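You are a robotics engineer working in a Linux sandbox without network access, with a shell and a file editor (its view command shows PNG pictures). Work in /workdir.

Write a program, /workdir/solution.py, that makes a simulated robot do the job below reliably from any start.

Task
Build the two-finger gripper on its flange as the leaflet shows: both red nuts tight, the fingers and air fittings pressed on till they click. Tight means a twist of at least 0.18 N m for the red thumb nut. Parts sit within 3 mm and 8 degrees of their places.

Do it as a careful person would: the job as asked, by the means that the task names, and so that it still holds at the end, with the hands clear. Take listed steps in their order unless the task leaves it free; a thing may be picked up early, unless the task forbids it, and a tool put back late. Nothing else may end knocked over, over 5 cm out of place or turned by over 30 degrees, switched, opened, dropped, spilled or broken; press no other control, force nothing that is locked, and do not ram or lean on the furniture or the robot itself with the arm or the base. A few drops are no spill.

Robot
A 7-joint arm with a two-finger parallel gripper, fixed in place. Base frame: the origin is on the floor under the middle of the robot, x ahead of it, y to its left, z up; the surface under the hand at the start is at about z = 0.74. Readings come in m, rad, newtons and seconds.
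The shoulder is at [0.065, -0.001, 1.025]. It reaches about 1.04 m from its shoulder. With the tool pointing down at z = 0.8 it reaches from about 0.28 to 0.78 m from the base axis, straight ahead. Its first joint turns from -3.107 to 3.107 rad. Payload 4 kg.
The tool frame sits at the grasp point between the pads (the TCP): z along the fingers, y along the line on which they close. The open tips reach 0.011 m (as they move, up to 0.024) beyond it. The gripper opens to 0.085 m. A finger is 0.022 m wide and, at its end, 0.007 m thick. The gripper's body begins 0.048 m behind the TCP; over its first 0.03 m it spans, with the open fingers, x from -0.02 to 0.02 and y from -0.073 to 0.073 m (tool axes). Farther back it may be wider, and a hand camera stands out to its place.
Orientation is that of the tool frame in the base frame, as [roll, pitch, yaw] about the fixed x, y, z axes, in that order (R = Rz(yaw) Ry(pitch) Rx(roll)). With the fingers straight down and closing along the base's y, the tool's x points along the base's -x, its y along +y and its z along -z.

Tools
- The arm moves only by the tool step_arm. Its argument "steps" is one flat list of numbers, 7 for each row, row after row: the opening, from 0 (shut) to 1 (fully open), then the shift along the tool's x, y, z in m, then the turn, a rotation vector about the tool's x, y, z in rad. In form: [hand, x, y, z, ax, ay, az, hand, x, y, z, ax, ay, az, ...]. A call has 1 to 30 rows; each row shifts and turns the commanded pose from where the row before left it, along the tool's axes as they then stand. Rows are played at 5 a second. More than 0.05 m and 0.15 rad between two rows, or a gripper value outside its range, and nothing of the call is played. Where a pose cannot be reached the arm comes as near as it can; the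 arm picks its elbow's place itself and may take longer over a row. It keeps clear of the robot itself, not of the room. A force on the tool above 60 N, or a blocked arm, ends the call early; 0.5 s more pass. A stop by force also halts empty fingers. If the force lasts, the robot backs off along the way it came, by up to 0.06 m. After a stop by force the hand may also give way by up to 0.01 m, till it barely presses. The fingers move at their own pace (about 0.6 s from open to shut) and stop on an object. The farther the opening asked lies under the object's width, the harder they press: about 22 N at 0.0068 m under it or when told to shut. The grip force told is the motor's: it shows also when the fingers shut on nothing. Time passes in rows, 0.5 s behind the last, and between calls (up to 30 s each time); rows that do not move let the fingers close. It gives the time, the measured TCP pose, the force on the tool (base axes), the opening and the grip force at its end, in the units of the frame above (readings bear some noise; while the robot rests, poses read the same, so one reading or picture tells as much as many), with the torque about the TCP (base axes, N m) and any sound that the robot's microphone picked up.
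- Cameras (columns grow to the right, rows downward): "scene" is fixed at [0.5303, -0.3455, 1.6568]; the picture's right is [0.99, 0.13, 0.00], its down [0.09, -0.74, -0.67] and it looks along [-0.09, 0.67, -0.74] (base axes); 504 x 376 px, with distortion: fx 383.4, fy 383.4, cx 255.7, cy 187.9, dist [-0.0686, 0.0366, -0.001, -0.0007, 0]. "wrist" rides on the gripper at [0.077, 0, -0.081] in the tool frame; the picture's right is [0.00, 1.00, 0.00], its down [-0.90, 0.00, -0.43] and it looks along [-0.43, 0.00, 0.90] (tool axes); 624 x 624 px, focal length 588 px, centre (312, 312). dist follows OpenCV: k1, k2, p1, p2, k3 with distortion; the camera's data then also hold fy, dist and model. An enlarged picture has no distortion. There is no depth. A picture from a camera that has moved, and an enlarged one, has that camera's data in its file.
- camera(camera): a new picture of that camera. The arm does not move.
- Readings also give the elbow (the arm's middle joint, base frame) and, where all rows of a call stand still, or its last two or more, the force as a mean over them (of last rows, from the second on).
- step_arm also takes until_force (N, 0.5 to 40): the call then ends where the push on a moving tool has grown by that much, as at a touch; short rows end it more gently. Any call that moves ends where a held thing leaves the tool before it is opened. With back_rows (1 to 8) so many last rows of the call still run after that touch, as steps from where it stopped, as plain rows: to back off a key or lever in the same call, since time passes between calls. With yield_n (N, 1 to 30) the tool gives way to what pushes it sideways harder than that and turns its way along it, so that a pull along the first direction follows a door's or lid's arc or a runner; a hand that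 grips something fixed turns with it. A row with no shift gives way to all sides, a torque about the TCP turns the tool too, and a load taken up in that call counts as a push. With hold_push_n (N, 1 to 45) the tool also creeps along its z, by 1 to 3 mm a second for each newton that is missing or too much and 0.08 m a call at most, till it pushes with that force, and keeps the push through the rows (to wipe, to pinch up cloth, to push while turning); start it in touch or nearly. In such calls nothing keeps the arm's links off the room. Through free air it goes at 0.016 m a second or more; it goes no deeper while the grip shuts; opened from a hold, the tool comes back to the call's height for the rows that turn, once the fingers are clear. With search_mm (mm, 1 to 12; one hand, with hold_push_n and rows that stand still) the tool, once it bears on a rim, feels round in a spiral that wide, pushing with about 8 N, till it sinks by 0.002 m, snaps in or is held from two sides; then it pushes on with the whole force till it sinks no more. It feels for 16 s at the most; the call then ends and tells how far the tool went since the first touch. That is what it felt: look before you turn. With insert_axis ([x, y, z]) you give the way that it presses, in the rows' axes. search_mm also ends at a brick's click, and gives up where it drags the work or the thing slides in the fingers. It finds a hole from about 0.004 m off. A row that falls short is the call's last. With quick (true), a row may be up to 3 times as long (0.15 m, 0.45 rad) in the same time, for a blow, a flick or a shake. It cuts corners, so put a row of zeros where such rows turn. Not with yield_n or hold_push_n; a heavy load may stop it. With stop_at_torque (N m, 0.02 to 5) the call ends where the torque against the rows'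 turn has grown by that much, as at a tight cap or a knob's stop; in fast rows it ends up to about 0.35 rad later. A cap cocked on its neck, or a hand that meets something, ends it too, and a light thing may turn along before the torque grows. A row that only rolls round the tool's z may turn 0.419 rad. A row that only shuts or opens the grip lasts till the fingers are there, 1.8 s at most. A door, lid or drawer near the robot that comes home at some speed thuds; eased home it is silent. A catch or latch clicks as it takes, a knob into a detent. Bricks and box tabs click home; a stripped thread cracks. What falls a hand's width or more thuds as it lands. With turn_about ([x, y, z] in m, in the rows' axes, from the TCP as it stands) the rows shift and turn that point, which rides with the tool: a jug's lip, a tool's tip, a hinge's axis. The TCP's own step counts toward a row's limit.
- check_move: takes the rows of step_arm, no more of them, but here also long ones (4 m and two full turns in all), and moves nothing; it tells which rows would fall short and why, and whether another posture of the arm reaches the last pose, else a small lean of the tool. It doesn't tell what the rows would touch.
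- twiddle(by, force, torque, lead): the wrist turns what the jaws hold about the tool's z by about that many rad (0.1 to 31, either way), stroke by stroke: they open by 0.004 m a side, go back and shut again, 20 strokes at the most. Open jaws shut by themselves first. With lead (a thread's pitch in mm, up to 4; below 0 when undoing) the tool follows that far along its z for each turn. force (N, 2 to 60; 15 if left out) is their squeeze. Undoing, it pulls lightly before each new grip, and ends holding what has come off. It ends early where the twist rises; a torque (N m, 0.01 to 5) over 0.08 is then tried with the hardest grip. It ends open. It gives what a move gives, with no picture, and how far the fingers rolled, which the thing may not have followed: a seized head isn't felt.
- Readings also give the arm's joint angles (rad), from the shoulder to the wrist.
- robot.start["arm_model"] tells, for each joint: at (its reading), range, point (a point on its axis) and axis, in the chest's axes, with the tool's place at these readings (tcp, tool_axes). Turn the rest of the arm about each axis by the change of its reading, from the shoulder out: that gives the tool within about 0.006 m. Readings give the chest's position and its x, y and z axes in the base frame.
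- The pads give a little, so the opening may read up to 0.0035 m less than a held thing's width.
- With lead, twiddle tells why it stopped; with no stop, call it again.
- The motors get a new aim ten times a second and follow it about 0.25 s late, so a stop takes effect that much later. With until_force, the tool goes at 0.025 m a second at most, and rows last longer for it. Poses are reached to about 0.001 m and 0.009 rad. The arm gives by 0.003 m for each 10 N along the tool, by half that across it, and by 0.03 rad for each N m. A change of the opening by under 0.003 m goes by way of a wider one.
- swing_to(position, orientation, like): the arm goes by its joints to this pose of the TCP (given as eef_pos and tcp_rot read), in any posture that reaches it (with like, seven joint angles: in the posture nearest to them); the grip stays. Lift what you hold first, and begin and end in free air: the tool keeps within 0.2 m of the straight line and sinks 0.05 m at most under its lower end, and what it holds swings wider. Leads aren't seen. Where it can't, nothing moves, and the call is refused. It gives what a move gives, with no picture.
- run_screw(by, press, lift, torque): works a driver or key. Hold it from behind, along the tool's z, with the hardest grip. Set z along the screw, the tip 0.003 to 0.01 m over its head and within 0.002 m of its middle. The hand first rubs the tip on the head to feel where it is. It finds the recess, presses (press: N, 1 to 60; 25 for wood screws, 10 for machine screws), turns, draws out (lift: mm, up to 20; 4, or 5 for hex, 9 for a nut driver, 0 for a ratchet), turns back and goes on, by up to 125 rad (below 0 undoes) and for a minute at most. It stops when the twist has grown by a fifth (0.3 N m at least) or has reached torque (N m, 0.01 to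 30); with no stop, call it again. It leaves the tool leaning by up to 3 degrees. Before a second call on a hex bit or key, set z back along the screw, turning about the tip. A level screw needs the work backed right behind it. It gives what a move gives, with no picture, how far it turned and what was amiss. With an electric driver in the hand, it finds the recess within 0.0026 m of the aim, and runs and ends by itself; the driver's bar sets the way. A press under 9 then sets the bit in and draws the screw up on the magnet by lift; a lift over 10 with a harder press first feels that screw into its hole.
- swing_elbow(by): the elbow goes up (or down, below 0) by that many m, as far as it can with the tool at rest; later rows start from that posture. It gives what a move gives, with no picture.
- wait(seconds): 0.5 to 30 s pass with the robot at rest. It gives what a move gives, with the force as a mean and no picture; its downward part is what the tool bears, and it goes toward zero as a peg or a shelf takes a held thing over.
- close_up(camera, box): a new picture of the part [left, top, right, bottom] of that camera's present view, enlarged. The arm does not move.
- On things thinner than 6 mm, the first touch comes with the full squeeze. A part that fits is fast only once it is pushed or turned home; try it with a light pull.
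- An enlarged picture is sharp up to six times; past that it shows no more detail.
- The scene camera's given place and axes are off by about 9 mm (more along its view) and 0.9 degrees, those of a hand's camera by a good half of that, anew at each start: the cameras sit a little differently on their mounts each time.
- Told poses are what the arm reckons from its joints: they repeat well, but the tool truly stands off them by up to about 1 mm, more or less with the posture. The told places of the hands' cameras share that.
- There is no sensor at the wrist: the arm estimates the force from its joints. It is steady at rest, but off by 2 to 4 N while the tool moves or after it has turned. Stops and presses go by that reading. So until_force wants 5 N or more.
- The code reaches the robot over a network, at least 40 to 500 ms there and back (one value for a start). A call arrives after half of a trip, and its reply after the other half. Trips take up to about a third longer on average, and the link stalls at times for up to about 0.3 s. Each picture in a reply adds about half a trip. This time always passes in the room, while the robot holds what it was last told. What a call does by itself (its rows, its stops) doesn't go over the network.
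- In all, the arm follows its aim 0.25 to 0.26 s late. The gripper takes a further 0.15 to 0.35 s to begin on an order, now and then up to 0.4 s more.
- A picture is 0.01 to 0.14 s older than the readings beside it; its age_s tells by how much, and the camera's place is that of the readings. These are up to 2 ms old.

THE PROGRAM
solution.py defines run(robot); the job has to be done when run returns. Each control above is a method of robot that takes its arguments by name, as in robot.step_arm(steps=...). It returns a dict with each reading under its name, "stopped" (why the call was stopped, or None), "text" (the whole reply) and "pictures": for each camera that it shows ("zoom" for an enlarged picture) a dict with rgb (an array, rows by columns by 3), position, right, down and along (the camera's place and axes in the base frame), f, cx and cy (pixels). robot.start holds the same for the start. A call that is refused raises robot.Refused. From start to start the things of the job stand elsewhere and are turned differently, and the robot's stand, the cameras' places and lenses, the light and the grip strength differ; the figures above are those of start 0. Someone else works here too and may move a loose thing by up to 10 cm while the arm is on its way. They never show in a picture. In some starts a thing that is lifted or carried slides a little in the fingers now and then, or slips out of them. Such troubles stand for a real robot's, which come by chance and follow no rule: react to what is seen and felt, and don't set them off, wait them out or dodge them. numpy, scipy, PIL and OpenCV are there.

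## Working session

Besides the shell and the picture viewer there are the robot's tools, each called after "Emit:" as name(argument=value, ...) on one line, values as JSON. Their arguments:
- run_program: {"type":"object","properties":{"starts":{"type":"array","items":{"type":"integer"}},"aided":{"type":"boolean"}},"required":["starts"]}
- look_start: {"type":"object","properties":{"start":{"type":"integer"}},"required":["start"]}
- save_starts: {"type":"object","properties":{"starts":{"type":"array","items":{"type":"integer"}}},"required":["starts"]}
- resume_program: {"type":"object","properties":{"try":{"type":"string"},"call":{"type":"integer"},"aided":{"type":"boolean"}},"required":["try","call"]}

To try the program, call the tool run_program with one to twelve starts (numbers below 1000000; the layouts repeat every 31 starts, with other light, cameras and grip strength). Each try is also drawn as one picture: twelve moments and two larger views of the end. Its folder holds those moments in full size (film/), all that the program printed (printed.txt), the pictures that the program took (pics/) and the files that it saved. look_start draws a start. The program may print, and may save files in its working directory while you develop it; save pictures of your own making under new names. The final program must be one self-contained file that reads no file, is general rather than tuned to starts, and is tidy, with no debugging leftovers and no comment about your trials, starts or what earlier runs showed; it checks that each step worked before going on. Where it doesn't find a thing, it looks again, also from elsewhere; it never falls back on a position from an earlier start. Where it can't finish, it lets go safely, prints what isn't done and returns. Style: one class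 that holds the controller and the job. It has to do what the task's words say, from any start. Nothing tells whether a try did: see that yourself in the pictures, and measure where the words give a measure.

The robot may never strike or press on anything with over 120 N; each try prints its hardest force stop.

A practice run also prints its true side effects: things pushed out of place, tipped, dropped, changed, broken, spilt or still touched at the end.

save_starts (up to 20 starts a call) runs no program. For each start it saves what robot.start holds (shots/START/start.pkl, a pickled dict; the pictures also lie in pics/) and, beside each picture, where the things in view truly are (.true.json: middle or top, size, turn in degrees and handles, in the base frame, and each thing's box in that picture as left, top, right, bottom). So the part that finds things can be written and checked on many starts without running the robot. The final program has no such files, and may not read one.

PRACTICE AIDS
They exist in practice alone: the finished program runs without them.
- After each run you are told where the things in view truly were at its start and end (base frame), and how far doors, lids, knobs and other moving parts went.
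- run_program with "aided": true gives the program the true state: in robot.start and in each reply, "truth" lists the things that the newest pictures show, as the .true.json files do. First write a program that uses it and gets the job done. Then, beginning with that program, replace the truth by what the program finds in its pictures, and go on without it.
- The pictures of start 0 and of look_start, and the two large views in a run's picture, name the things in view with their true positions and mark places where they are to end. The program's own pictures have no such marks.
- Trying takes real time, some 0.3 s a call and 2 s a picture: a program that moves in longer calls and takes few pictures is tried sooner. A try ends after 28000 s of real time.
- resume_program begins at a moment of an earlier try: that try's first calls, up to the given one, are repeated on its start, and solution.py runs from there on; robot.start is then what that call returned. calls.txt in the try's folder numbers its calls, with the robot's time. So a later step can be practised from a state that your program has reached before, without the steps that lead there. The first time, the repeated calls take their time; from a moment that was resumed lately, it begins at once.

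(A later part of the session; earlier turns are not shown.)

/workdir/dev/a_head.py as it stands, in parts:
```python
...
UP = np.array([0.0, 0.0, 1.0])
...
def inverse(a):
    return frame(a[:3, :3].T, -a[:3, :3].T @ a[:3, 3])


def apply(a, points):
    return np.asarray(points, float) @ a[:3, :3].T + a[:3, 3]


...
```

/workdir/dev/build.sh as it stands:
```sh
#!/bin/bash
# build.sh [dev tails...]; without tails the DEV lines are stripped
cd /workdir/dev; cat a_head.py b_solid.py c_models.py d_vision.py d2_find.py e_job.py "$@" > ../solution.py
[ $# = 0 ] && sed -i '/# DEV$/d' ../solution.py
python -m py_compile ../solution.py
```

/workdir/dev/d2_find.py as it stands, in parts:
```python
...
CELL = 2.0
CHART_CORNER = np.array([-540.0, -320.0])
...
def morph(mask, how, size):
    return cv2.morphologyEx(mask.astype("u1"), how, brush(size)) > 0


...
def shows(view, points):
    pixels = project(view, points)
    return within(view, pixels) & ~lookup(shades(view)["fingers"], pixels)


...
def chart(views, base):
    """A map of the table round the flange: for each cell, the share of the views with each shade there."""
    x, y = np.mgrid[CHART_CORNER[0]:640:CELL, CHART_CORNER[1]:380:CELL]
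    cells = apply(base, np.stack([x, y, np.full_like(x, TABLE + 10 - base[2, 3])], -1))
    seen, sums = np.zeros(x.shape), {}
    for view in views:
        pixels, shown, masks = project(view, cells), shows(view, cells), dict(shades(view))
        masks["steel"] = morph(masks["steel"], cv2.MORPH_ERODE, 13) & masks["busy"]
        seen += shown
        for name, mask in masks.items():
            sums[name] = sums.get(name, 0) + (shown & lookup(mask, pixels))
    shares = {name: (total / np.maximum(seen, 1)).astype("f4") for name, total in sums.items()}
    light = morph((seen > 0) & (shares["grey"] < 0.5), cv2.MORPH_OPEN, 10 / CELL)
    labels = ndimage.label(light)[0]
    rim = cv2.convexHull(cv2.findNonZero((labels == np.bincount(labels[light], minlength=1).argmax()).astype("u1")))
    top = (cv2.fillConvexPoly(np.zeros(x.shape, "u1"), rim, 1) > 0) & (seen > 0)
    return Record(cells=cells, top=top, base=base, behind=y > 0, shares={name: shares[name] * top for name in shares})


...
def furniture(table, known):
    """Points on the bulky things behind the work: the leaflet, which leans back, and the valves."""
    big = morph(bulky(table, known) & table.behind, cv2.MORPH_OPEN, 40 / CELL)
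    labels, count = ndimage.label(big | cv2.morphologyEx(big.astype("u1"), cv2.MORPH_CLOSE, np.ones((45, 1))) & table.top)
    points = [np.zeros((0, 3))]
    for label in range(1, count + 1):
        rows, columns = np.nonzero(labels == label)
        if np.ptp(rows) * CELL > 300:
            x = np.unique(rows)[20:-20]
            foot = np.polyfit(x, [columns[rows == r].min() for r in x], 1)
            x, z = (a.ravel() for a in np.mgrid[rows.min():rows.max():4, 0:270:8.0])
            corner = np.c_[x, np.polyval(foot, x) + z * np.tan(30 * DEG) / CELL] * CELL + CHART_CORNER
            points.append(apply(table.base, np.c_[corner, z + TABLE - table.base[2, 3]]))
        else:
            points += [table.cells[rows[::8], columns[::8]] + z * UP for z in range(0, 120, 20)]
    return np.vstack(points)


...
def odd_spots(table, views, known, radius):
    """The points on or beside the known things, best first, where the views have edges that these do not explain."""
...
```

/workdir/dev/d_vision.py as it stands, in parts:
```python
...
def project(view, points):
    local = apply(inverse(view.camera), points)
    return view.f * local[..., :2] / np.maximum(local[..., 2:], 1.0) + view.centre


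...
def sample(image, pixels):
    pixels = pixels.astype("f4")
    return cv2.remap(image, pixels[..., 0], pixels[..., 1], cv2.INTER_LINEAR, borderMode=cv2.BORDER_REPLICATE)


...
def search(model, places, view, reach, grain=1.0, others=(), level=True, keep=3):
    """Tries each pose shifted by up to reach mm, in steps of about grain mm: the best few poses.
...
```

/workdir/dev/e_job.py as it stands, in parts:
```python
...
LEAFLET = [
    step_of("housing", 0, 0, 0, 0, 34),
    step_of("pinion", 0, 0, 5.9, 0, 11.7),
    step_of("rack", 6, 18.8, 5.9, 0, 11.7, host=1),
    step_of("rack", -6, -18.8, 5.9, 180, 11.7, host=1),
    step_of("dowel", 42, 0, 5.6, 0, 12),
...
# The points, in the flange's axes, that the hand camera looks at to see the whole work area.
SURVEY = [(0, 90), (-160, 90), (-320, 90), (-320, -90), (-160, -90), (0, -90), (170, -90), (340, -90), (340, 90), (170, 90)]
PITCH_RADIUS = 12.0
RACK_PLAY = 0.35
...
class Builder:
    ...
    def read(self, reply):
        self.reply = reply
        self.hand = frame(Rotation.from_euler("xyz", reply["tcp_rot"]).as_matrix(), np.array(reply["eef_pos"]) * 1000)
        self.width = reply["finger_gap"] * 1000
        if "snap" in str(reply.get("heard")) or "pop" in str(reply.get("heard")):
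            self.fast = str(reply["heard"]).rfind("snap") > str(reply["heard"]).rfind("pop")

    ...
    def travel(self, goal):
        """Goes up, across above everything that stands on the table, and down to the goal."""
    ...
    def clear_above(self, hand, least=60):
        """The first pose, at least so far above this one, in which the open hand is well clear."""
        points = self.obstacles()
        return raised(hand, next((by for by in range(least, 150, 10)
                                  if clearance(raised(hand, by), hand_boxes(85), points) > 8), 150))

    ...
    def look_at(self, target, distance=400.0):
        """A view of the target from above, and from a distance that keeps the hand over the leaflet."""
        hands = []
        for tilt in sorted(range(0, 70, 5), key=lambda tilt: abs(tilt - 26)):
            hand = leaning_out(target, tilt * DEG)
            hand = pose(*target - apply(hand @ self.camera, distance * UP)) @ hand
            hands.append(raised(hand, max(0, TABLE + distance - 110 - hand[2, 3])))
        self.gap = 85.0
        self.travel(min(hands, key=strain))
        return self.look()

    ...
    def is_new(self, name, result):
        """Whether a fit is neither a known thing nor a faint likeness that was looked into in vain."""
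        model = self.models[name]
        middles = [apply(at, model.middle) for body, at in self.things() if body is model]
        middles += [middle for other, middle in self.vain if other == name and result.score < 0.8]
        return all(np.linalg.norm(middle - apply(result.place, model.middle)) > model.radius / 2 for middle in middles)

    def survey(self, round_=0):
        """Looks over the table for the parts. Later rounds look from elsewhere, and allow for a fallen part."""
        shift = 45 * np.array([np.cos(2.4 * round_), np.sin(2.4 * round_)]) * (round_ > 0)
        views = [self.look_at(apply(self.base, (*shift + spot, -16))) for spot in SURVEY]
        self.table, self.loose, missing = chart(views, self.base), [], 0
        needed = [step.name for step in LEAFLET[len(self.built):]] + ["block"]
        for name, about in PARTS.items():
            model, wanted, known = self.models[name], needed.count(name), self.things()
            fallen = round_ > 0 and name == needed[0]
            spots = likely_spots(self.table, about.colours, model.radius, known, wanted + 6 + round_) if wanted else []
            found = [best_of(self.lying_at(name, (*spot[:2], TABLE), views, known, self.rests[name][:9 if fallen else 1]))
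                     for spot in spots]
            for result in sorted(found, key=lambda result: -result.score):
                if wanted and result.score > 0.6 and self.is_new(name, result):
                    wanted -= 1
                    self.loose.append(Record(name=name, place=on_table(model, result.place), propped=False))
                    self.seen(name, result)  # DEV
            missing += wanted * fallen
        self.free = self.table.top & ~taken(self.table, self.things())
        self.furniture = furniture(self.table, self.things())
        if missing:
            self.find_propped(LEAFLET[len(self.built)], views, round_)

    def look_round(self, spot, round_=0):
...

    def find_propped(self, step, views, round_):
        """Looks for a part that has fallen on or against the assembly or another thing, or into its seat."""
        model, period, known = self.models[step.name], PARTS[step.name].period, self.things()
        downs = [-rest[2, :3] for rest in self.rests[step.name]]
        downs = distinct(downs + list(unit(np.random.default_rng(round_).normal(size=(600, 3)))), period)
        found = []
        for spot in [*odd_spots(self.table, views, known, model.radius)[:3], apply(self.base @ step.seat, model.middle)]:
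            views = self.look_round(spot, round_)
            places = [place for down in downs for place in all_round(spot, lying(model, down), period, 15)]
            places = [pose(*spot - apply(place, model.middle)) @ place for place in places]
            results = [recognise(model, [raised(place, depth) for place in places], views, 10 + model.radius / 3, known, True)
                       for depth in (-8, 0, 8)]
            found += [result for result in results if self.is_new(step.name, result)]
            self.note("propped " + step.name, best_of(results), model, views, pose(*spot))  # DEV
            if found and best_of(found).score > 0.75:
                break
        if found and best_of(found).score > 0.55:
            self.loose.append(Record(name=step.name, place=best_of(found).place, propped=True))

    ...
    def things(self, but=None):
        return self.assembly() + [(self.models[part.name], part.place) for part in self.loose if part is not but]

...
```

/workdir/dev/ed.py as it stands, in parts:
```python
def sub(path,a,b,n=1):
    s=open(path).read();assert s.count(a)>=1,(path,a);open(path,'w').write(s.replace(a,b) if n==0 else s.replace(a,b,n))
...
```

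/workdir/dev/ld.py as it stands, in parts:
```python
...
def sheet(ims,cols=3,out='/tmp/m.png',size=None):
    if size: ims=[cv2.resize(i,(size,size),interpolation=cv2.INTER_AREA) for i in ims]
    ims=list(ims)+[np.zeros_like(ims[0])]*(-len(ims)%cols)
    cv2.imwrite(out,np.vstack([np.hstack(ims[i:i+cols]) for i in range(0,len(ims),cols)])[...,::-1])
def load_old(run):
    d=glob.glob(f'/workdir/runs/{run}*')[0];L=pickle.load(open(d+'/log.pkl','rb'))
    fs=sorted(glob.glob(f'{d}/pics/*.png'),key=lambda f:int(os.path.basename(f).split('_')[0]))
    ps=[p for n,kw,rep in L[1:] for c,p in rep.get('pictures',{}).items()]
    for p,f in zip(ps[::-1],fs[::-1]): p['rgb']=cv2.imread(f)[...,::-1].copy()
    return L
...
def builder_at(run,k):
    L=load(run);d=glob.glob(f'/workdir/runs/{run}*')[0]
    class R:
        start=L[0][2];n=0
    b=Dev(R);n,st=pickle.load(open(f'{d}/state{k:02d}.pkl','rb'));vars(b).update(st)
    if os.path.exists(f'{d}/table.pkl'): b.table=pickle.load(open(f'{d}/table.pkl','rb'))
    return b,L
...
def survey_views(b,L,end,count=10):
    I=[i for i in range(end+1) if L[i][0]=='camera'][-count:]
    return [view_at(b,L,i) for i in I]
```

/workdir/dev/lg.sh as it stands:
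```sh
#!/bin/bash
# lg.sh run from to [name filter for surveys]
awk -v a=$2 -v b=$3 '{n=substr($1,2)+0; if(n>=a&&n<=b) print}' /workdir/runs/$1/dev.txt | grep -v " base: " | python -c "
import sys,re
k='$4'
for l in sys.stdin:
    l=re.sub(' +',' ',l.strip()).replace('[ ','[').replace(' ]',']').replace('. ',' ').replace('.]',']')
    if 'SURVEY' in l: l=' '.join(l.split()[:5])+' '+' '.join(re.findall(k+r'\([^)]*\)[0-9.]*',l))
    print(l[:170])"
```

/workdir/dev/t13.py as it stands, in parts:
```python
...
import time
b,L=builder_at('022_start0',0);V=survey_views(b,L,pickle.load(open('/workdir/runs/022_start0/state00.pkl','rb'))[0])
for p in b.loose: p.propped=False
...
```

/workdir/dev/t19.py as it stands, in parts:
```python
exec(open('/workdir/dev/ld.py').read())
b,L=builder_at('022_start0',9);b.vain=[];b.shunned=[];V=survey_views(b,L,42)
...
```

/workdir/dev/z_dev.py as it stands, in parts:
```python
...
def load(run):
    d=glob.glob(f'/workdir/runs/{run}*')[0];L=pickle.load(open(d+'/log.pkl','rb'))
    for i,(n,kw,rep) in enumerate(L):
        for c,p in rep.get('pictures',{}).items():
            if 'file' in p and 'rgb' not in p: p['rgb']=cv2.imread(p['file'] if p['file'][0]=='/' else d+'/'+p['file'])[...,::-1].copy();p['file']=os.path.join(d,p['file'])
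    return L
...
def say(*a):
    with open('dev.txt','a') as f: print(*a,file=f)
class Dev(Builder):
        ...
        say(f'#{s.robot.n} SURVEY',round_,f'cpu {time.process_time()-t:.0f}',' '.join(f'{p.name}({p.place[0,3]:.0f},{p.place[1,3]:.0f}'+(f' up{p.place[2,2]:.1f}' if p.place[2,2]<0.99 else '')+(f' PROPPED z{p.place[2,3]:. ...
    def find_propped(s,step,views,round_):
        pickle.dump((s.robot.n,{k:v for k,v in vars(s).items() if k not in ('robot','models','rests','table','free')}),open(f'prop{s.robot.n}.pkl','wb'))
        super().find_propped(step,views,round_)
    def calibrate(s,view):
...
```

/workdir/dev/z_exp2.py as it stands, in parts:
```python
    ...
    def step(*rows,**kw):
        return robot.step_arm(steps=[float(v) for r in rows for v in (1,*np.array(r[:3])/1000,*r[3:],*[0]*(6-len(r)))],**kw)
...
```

View /workdir/start0/pics/000_scene.png

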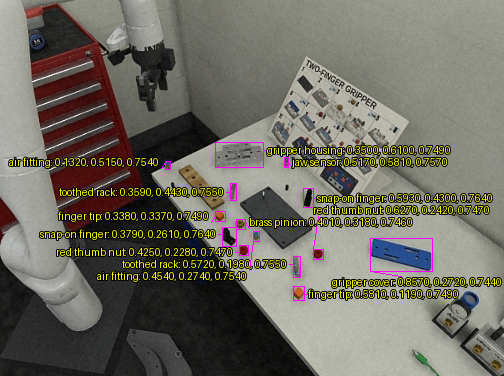

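```bash
cd /workdir/dev; cat > t20.py <<'E'
exec(open('/workdir/dev/ld.py').read())
import sys
ims=[]
for run in sys.argv[1:]:
    try: b,L=builder_at(run,0)
    except Exception as e:
        L=load(run);print(run,e);continue
    ends=[i for i in range(len(L)) if L[i][0]=='camera']
    n=pickle.load(open(glob.glob(f'/workdir/runs/{run}*')[0]+'/state00.pkl','rb'))[0]
    V=survey_views(b,L,n);t=chart(V,b.base)
    tot=np.zeros(t.top.shape+(3,));cnt=np.zeros(t.top.shape)
    for v in V:
        s=shows(v,t.cells);tot+=s[...,None]*sample(v.rgb,project(v,t.cells));cnt+=s
    im=(tot/np.maximum(cnt,1)[...,None]).astype('u1')
    f=furniture(t,b.things())
    ij=((apply(inverse(b.base),f)[:,:2]-CHART_CORNER)/CELL).astype(int)
    ok=(ij>=0).all(1)&(ij<t.top.shape).all(1)
    im[ij[ok,0],ij[ok,1]]=(255,0,255)
    edge=t.top&~morph(t.top,cv2.MORPH_ERODE,3);im[edge]=(0,255,0)
    im=np.rot90(im).copy();cv2.putText(im,run,(5,15),0,0.5,(255,255,0));ims.append(im)
sheet(ims,3)
E
ls ../runs/027_start9 | grep -v '^[op][0-9]' ; python t20.py 022_start0 022_start4 022_start6 022_start15 023_start1 023_start2 023_start5 023_start7 027_start8 027_start9 027_start10 027_start11
```

```text
calls.txt
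dev.txt
film
film.png
log.pkl
pics
printed.txt
solution.py
state00.pkl
table.pkl
```

View /tmp/m.png

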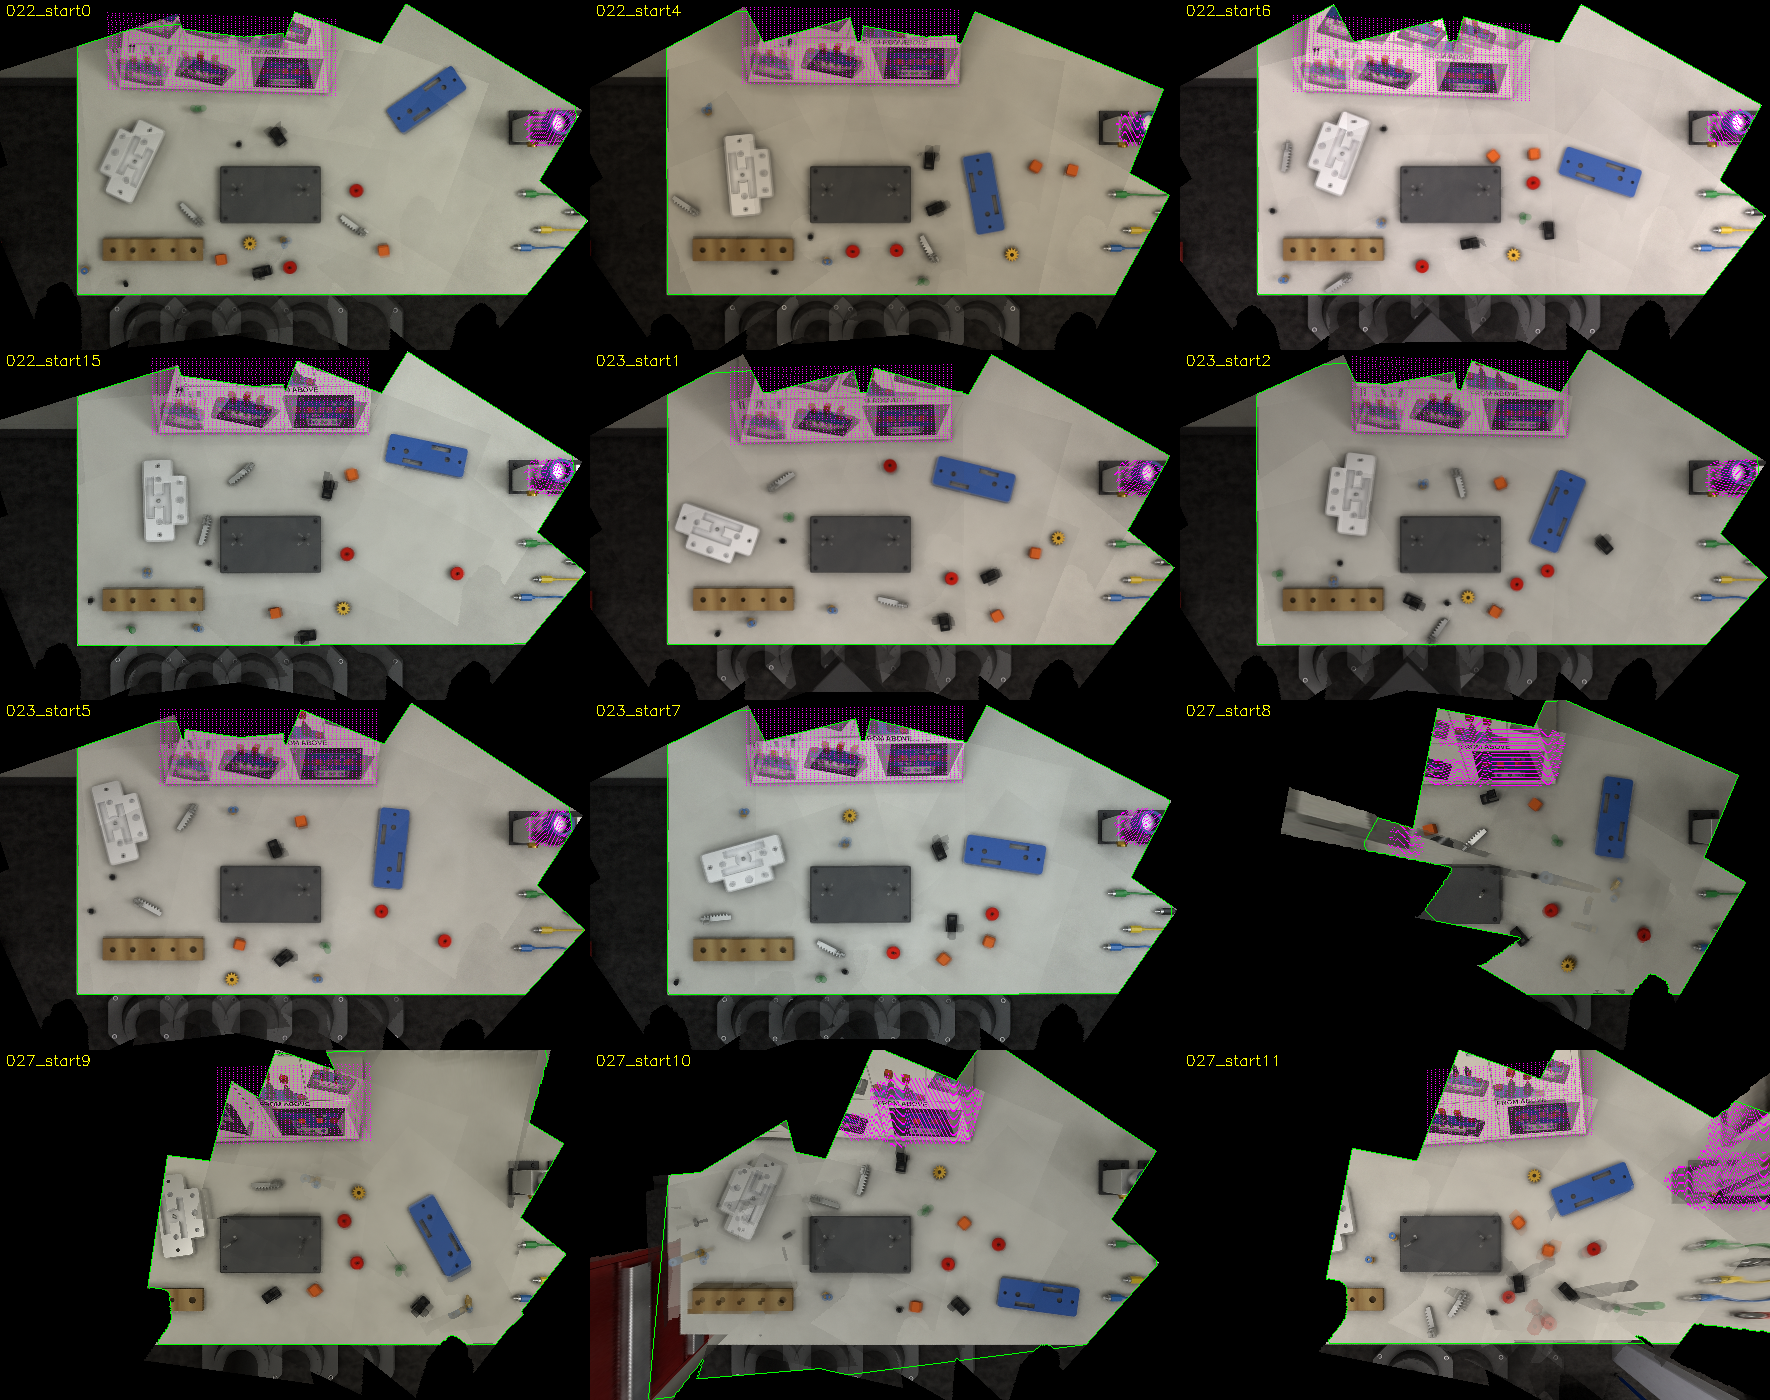

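```bash
cd /workdir/runs; python - <<'E'
import re,glob,collections,numpy as np
S=collections.defaultdict(list);L=collections.defaultdict(list)
for f in sorted(glob.glob('02[2-7]*/dev.txt')):
    for l in open(f):
        if 'SURVEY 0' in l:
            for n,s in re.findall(r'(\w+)\([^)]*\)([0-9.]+)',l): S[n].append(float(s))
        m=re.search(r'loose (\w+).*: score ([0-9.]+)',l)
        if m and f[:3] in('026','027'): L[m[1]].append(float(m[2]))
for n in S: print('survey',n,np.round(np.percentile(S[n],[0,10,50,90]),2),len(S[n]))
for n in L: print('loose',n,sorted(L[n])[:14],len(L[n]))
E
/workdir/dev/lg.sh 027_start11 0 2000 rack | grep -E "rack|SURVEY" | tail -32
```

```text
survey block [0.91 0.93 0.96 0.97] 12
survey housing [0.92 0.92 0.95 0.96] 12
survey cover [0.97 0.97 0.99 0.99] 12
survey nut [0.87 0.91 0.96 0.98] 24
survey tip [0.99 0.99 1.   1.  ] 24
survey pinion [0.91 0.92 0.95 0.95] 12
survey sensor [0.81 0.83 0.88 0.91] 12
survey fitting [0.75 0.75 0.79 0.85] 24
survey finger [0.84 0.84 0.89 0.93] 24
survey dowel [0.74 0.77 0.85 0.88] 24
survey rack [0.85 0.9  0.93 0.95] 24
loose finger [0.83, 0.85, 0.86, 0.87, 0.87, 0.89, 0.89, 0.9, 0.9, 0.9, 0.91, 0.91, 0.91, 0.94] 16
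loose nut [0.76, 0.76, 0.76, 0.77, 0.77, 0.77, 0.77, 0.77, 0.78, 0.78, 0.78, 0.78, 0.79, 0.79] 27
loose tip [0.95, 0.99, 0.99, 0.99, 1.0, 1.0, 1.0, 1.0, 1.0, 1.0, 1.0, 1.0, 1.0, 1.0] 18
loose rack [0.84, 0.85, 0.85, 0.86, 0.87, 0.89, 0.89, 0.9, 0.91, 0.92, 0.92, 0.92] 12
loose fitting [0.69, 0.7, 0.71, 0.72, 0.75, 0.8, 0.93, 0.94, 0.94, 0.94, 0.95, 0.95, 0.96, 0.96] 18
loose dowel [0.82, 0.85, 0.87, 0.9, 0.95, 0.95, 0.95, 0.95, 0.96, 0.96, 0.96, 0.97, 0.98] 13
loose sensor [0.67, 0.74, 0.75, 0.76, 0.77, 0.78, 0.78, 0.78, 0.79, 0.81, 0.84, 0.85, 0.85, 0.88] 14
#43 SURVEY 0 cpu 10 rack(496,265)0.93 rack(434,276)0.92
#91 SURVEY 1 cpu 15 rack(496,265)0.96 rack(434,276)0.95
#175 SURVEY 1 cpu 11 rack(496,264)0.95 rack(434,276)0.91
#257 SURVEY 1 cpu 13 rack(496,264)0.94 rack(434,276)0.94
#337 SURVEY 1 cpu 11 rack(496,264)0.95 rack(434,276)0.91
#397 SURVEY 1 cpu 9 rack(496,265)0.95 rack(434,276)0.92
#472 SURVEY 1 cpu 10 rack(496,265)0.94 rack(434,276)0.91
===== rack
#508 PLAN rack t 887.6 at [496 265 740] up 1.00 cost 0.1/0.4 gap 18 pt (20, 0, 18) lean 0/0 roll -15/-76
#511 guess rack[0.93, 0.69, 0.33, 0.44]: score 0.93 n 161 d [-0.31 0.1 -0] [-0 0 0.6]
#512 loose rack[(0.89,1080)]: score 0.89 n 1080 d [-0.3 0.25 0.01] [-0 -0 0.3]
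#518 FORCED DROP rack [501 261 822]
#552 SURVEY 1 cpu 15 rack(433,276)0.83 rack(755,471)0.61
#552 PLAN rack none [433 276 740]
#555 guess rack[0.91, 0.91, 0.46, 0.5]: score 0.91 n 218 d [-0.01 0.13 -0] [-0 0 0]
#556 loose rack[(0.86,1506),(0.86,1506)]: score 0.86 n 1506 d [-0.07 0.14 0] [0 0 0.3]
#588 SURVEY 2 cpu 16 rack(434,276)0.94 rack(486,292 up0.0)0.73
#588 PLAN rack t 1014.2 at [486 292 744] up 0.00 cost 6.4/6.8 gap 70 pt (0, 0, 6.5) lean 0/0 roll -4/89 PARK
#591 guess rack[0.52, 0.28, 0.52, 0.32]: score 0.52 n 199 d [-3.28 -0.58 0] [-0 -0 3.4]
#623 SURVEY 3 cpu 18 rack(434,276)0.88 rack(736,678 up0.0)0.6
#623 PLAN rack none [434 276 740]
#626 guess rack[0.95, 0.95, 0.42, 0.56]: score 0.95 n 216 d [-0.24 0.43 -0] [-0 0 0.2]
#627 loose rack[(0.89,1504),(0.89,1504)]: score 0.89 n 1504 d [-0.34 0.36 0.01] [0 -0 0.4]
```

```bash
cd /workdir/dev; cat ed.py; python - <<'E'
from ed import *
sub(J,'''        self.table, self.loose, missing = chart(views, self.base), [], 0
''','''        self.table, self.loose, faint = chart(views, self.base), [], None
''')
sub(J,'''            for result in sorted(found, key=lambda result: -result.score):
                if wanted and result.score > 0.6 and self.is_new(name, result):
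''','''            found.sort(key=lambda result: -result.score)
            for result in found:
                if wanted and result.score > (0.74 if fallen else 0.6) and self.is_new(name, result):
''')
sub(J,'''            missing += wanted * fallen
''','''            if wanted and fallen:
                faint = [apply(result.place, model.middle) for result in found
                         if result.score > 0.5 and self.is_new(name, result)]
''')
sub(J,'''        if missing:
            self.find_propped(LEAFLET[len(self.built)], views, round_)
''','''        if faint is not None:
            self.find_propped(LEAFLET[len(self.built)], faint, views, round_)
''')
sub(J,'''    def find_propped(self, step, views, round_):
        """Looks for a part that has fallen on or against the assembly or another thing, or into its seat."""
''','''    def find_propped(self, step, faint, views, round_):
        """Looks closely for a fallen part: where it was faintly seen, on or against another thing, or in its seat."""
''')
sub(J,'''        found = []
        for spot in [*odd_spots(self.table, views, known, model.radius)[:3], apply(self.base @ step.seat, model.middle)]:
''','''        odd, found = odd_spots(self.table, views, known, model.radius), []
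        for spot in [*faint[:1], *odd[:3], *faint[1:2], apply(self.base @ step.seat, model.middle)]:
''')
sub(J,'''        self.travel(min(hands, key=strain))
''','''        self.travel(self.clear_above(min(hands, key=strain), 0))
''')
sub(J,'''SURVEY = [(0, 90), (-160, 90), (-320, 90), (-320, -90), (-160, -90), (0, -90), (170, -90), (340, -90), (340, 90), (170, 90)]''',
'''SURVEY = [(0, 90), (-160, 90), (-320, 90), (-320, -90), (-160, -90),
          (0, -90), (170, -90), (350, -90), (400, 110), (200, 90)]''')
sub(F,'CHART_CORNER[0]:640:CELL','CHART_CORNER[0]:700:CELL')
sub(F,'''            points += [table.cells[rows[::8], columns[::8]] + z * UP for z in range(0, 120, 20)]
''','''            cells = table.cells[::4, ::4][morph(labels == label, cv2.MORPH_DILATE, 80 / CELL)[::4, ::4]]
            points += [cells + z * UP for z in range(0, 130, 20)]
''')
sub('z_dev.py','def find_propped(s,step,views,round_):','def find_propped(s,step,faint,views,round_):')
sub('z_dev.py','super().find_propped(step,views,round_)',"say(f'#{s.robot.n} FIND PROPPED faint',np.round(faint));super().find_propped(step,faint,views,round_)")
E
python t20.py 022_start0 022_start4 022_start6 022_start15 023_start1 023_start2
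```

```text
def sub(path,a,b,n=1):
    s=open(path).read();assert s.count(a)>=1,(path,a);open(path,'w').write(s.replace(a,b) if n==0 else s.replace(a,b,n))
def between(path,a,b,new):
    s=open(path).read();i=s.index(a);j=s.index(b,i) if b else len(s);open(path,'w').write(s[:i]+new+s[j:])
J='/workdir/dev/e_job.py';F='/workdir/dev/d2_find.py'
```

View /tmp/m.png

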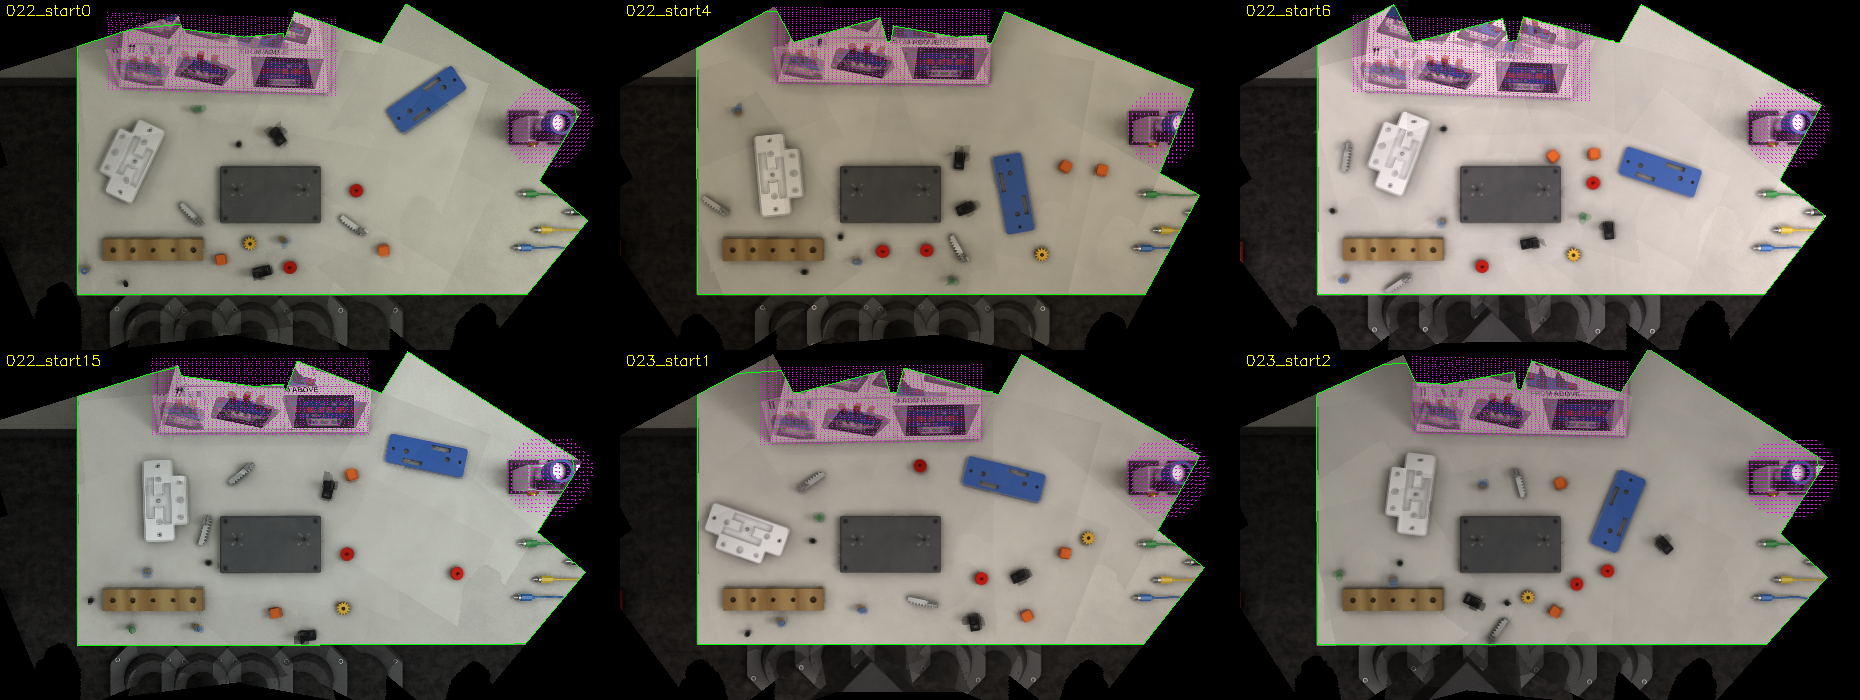

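```bash
cd /workdir/dev; ./build.sh z_dev.py
```

```text
(no output)
```

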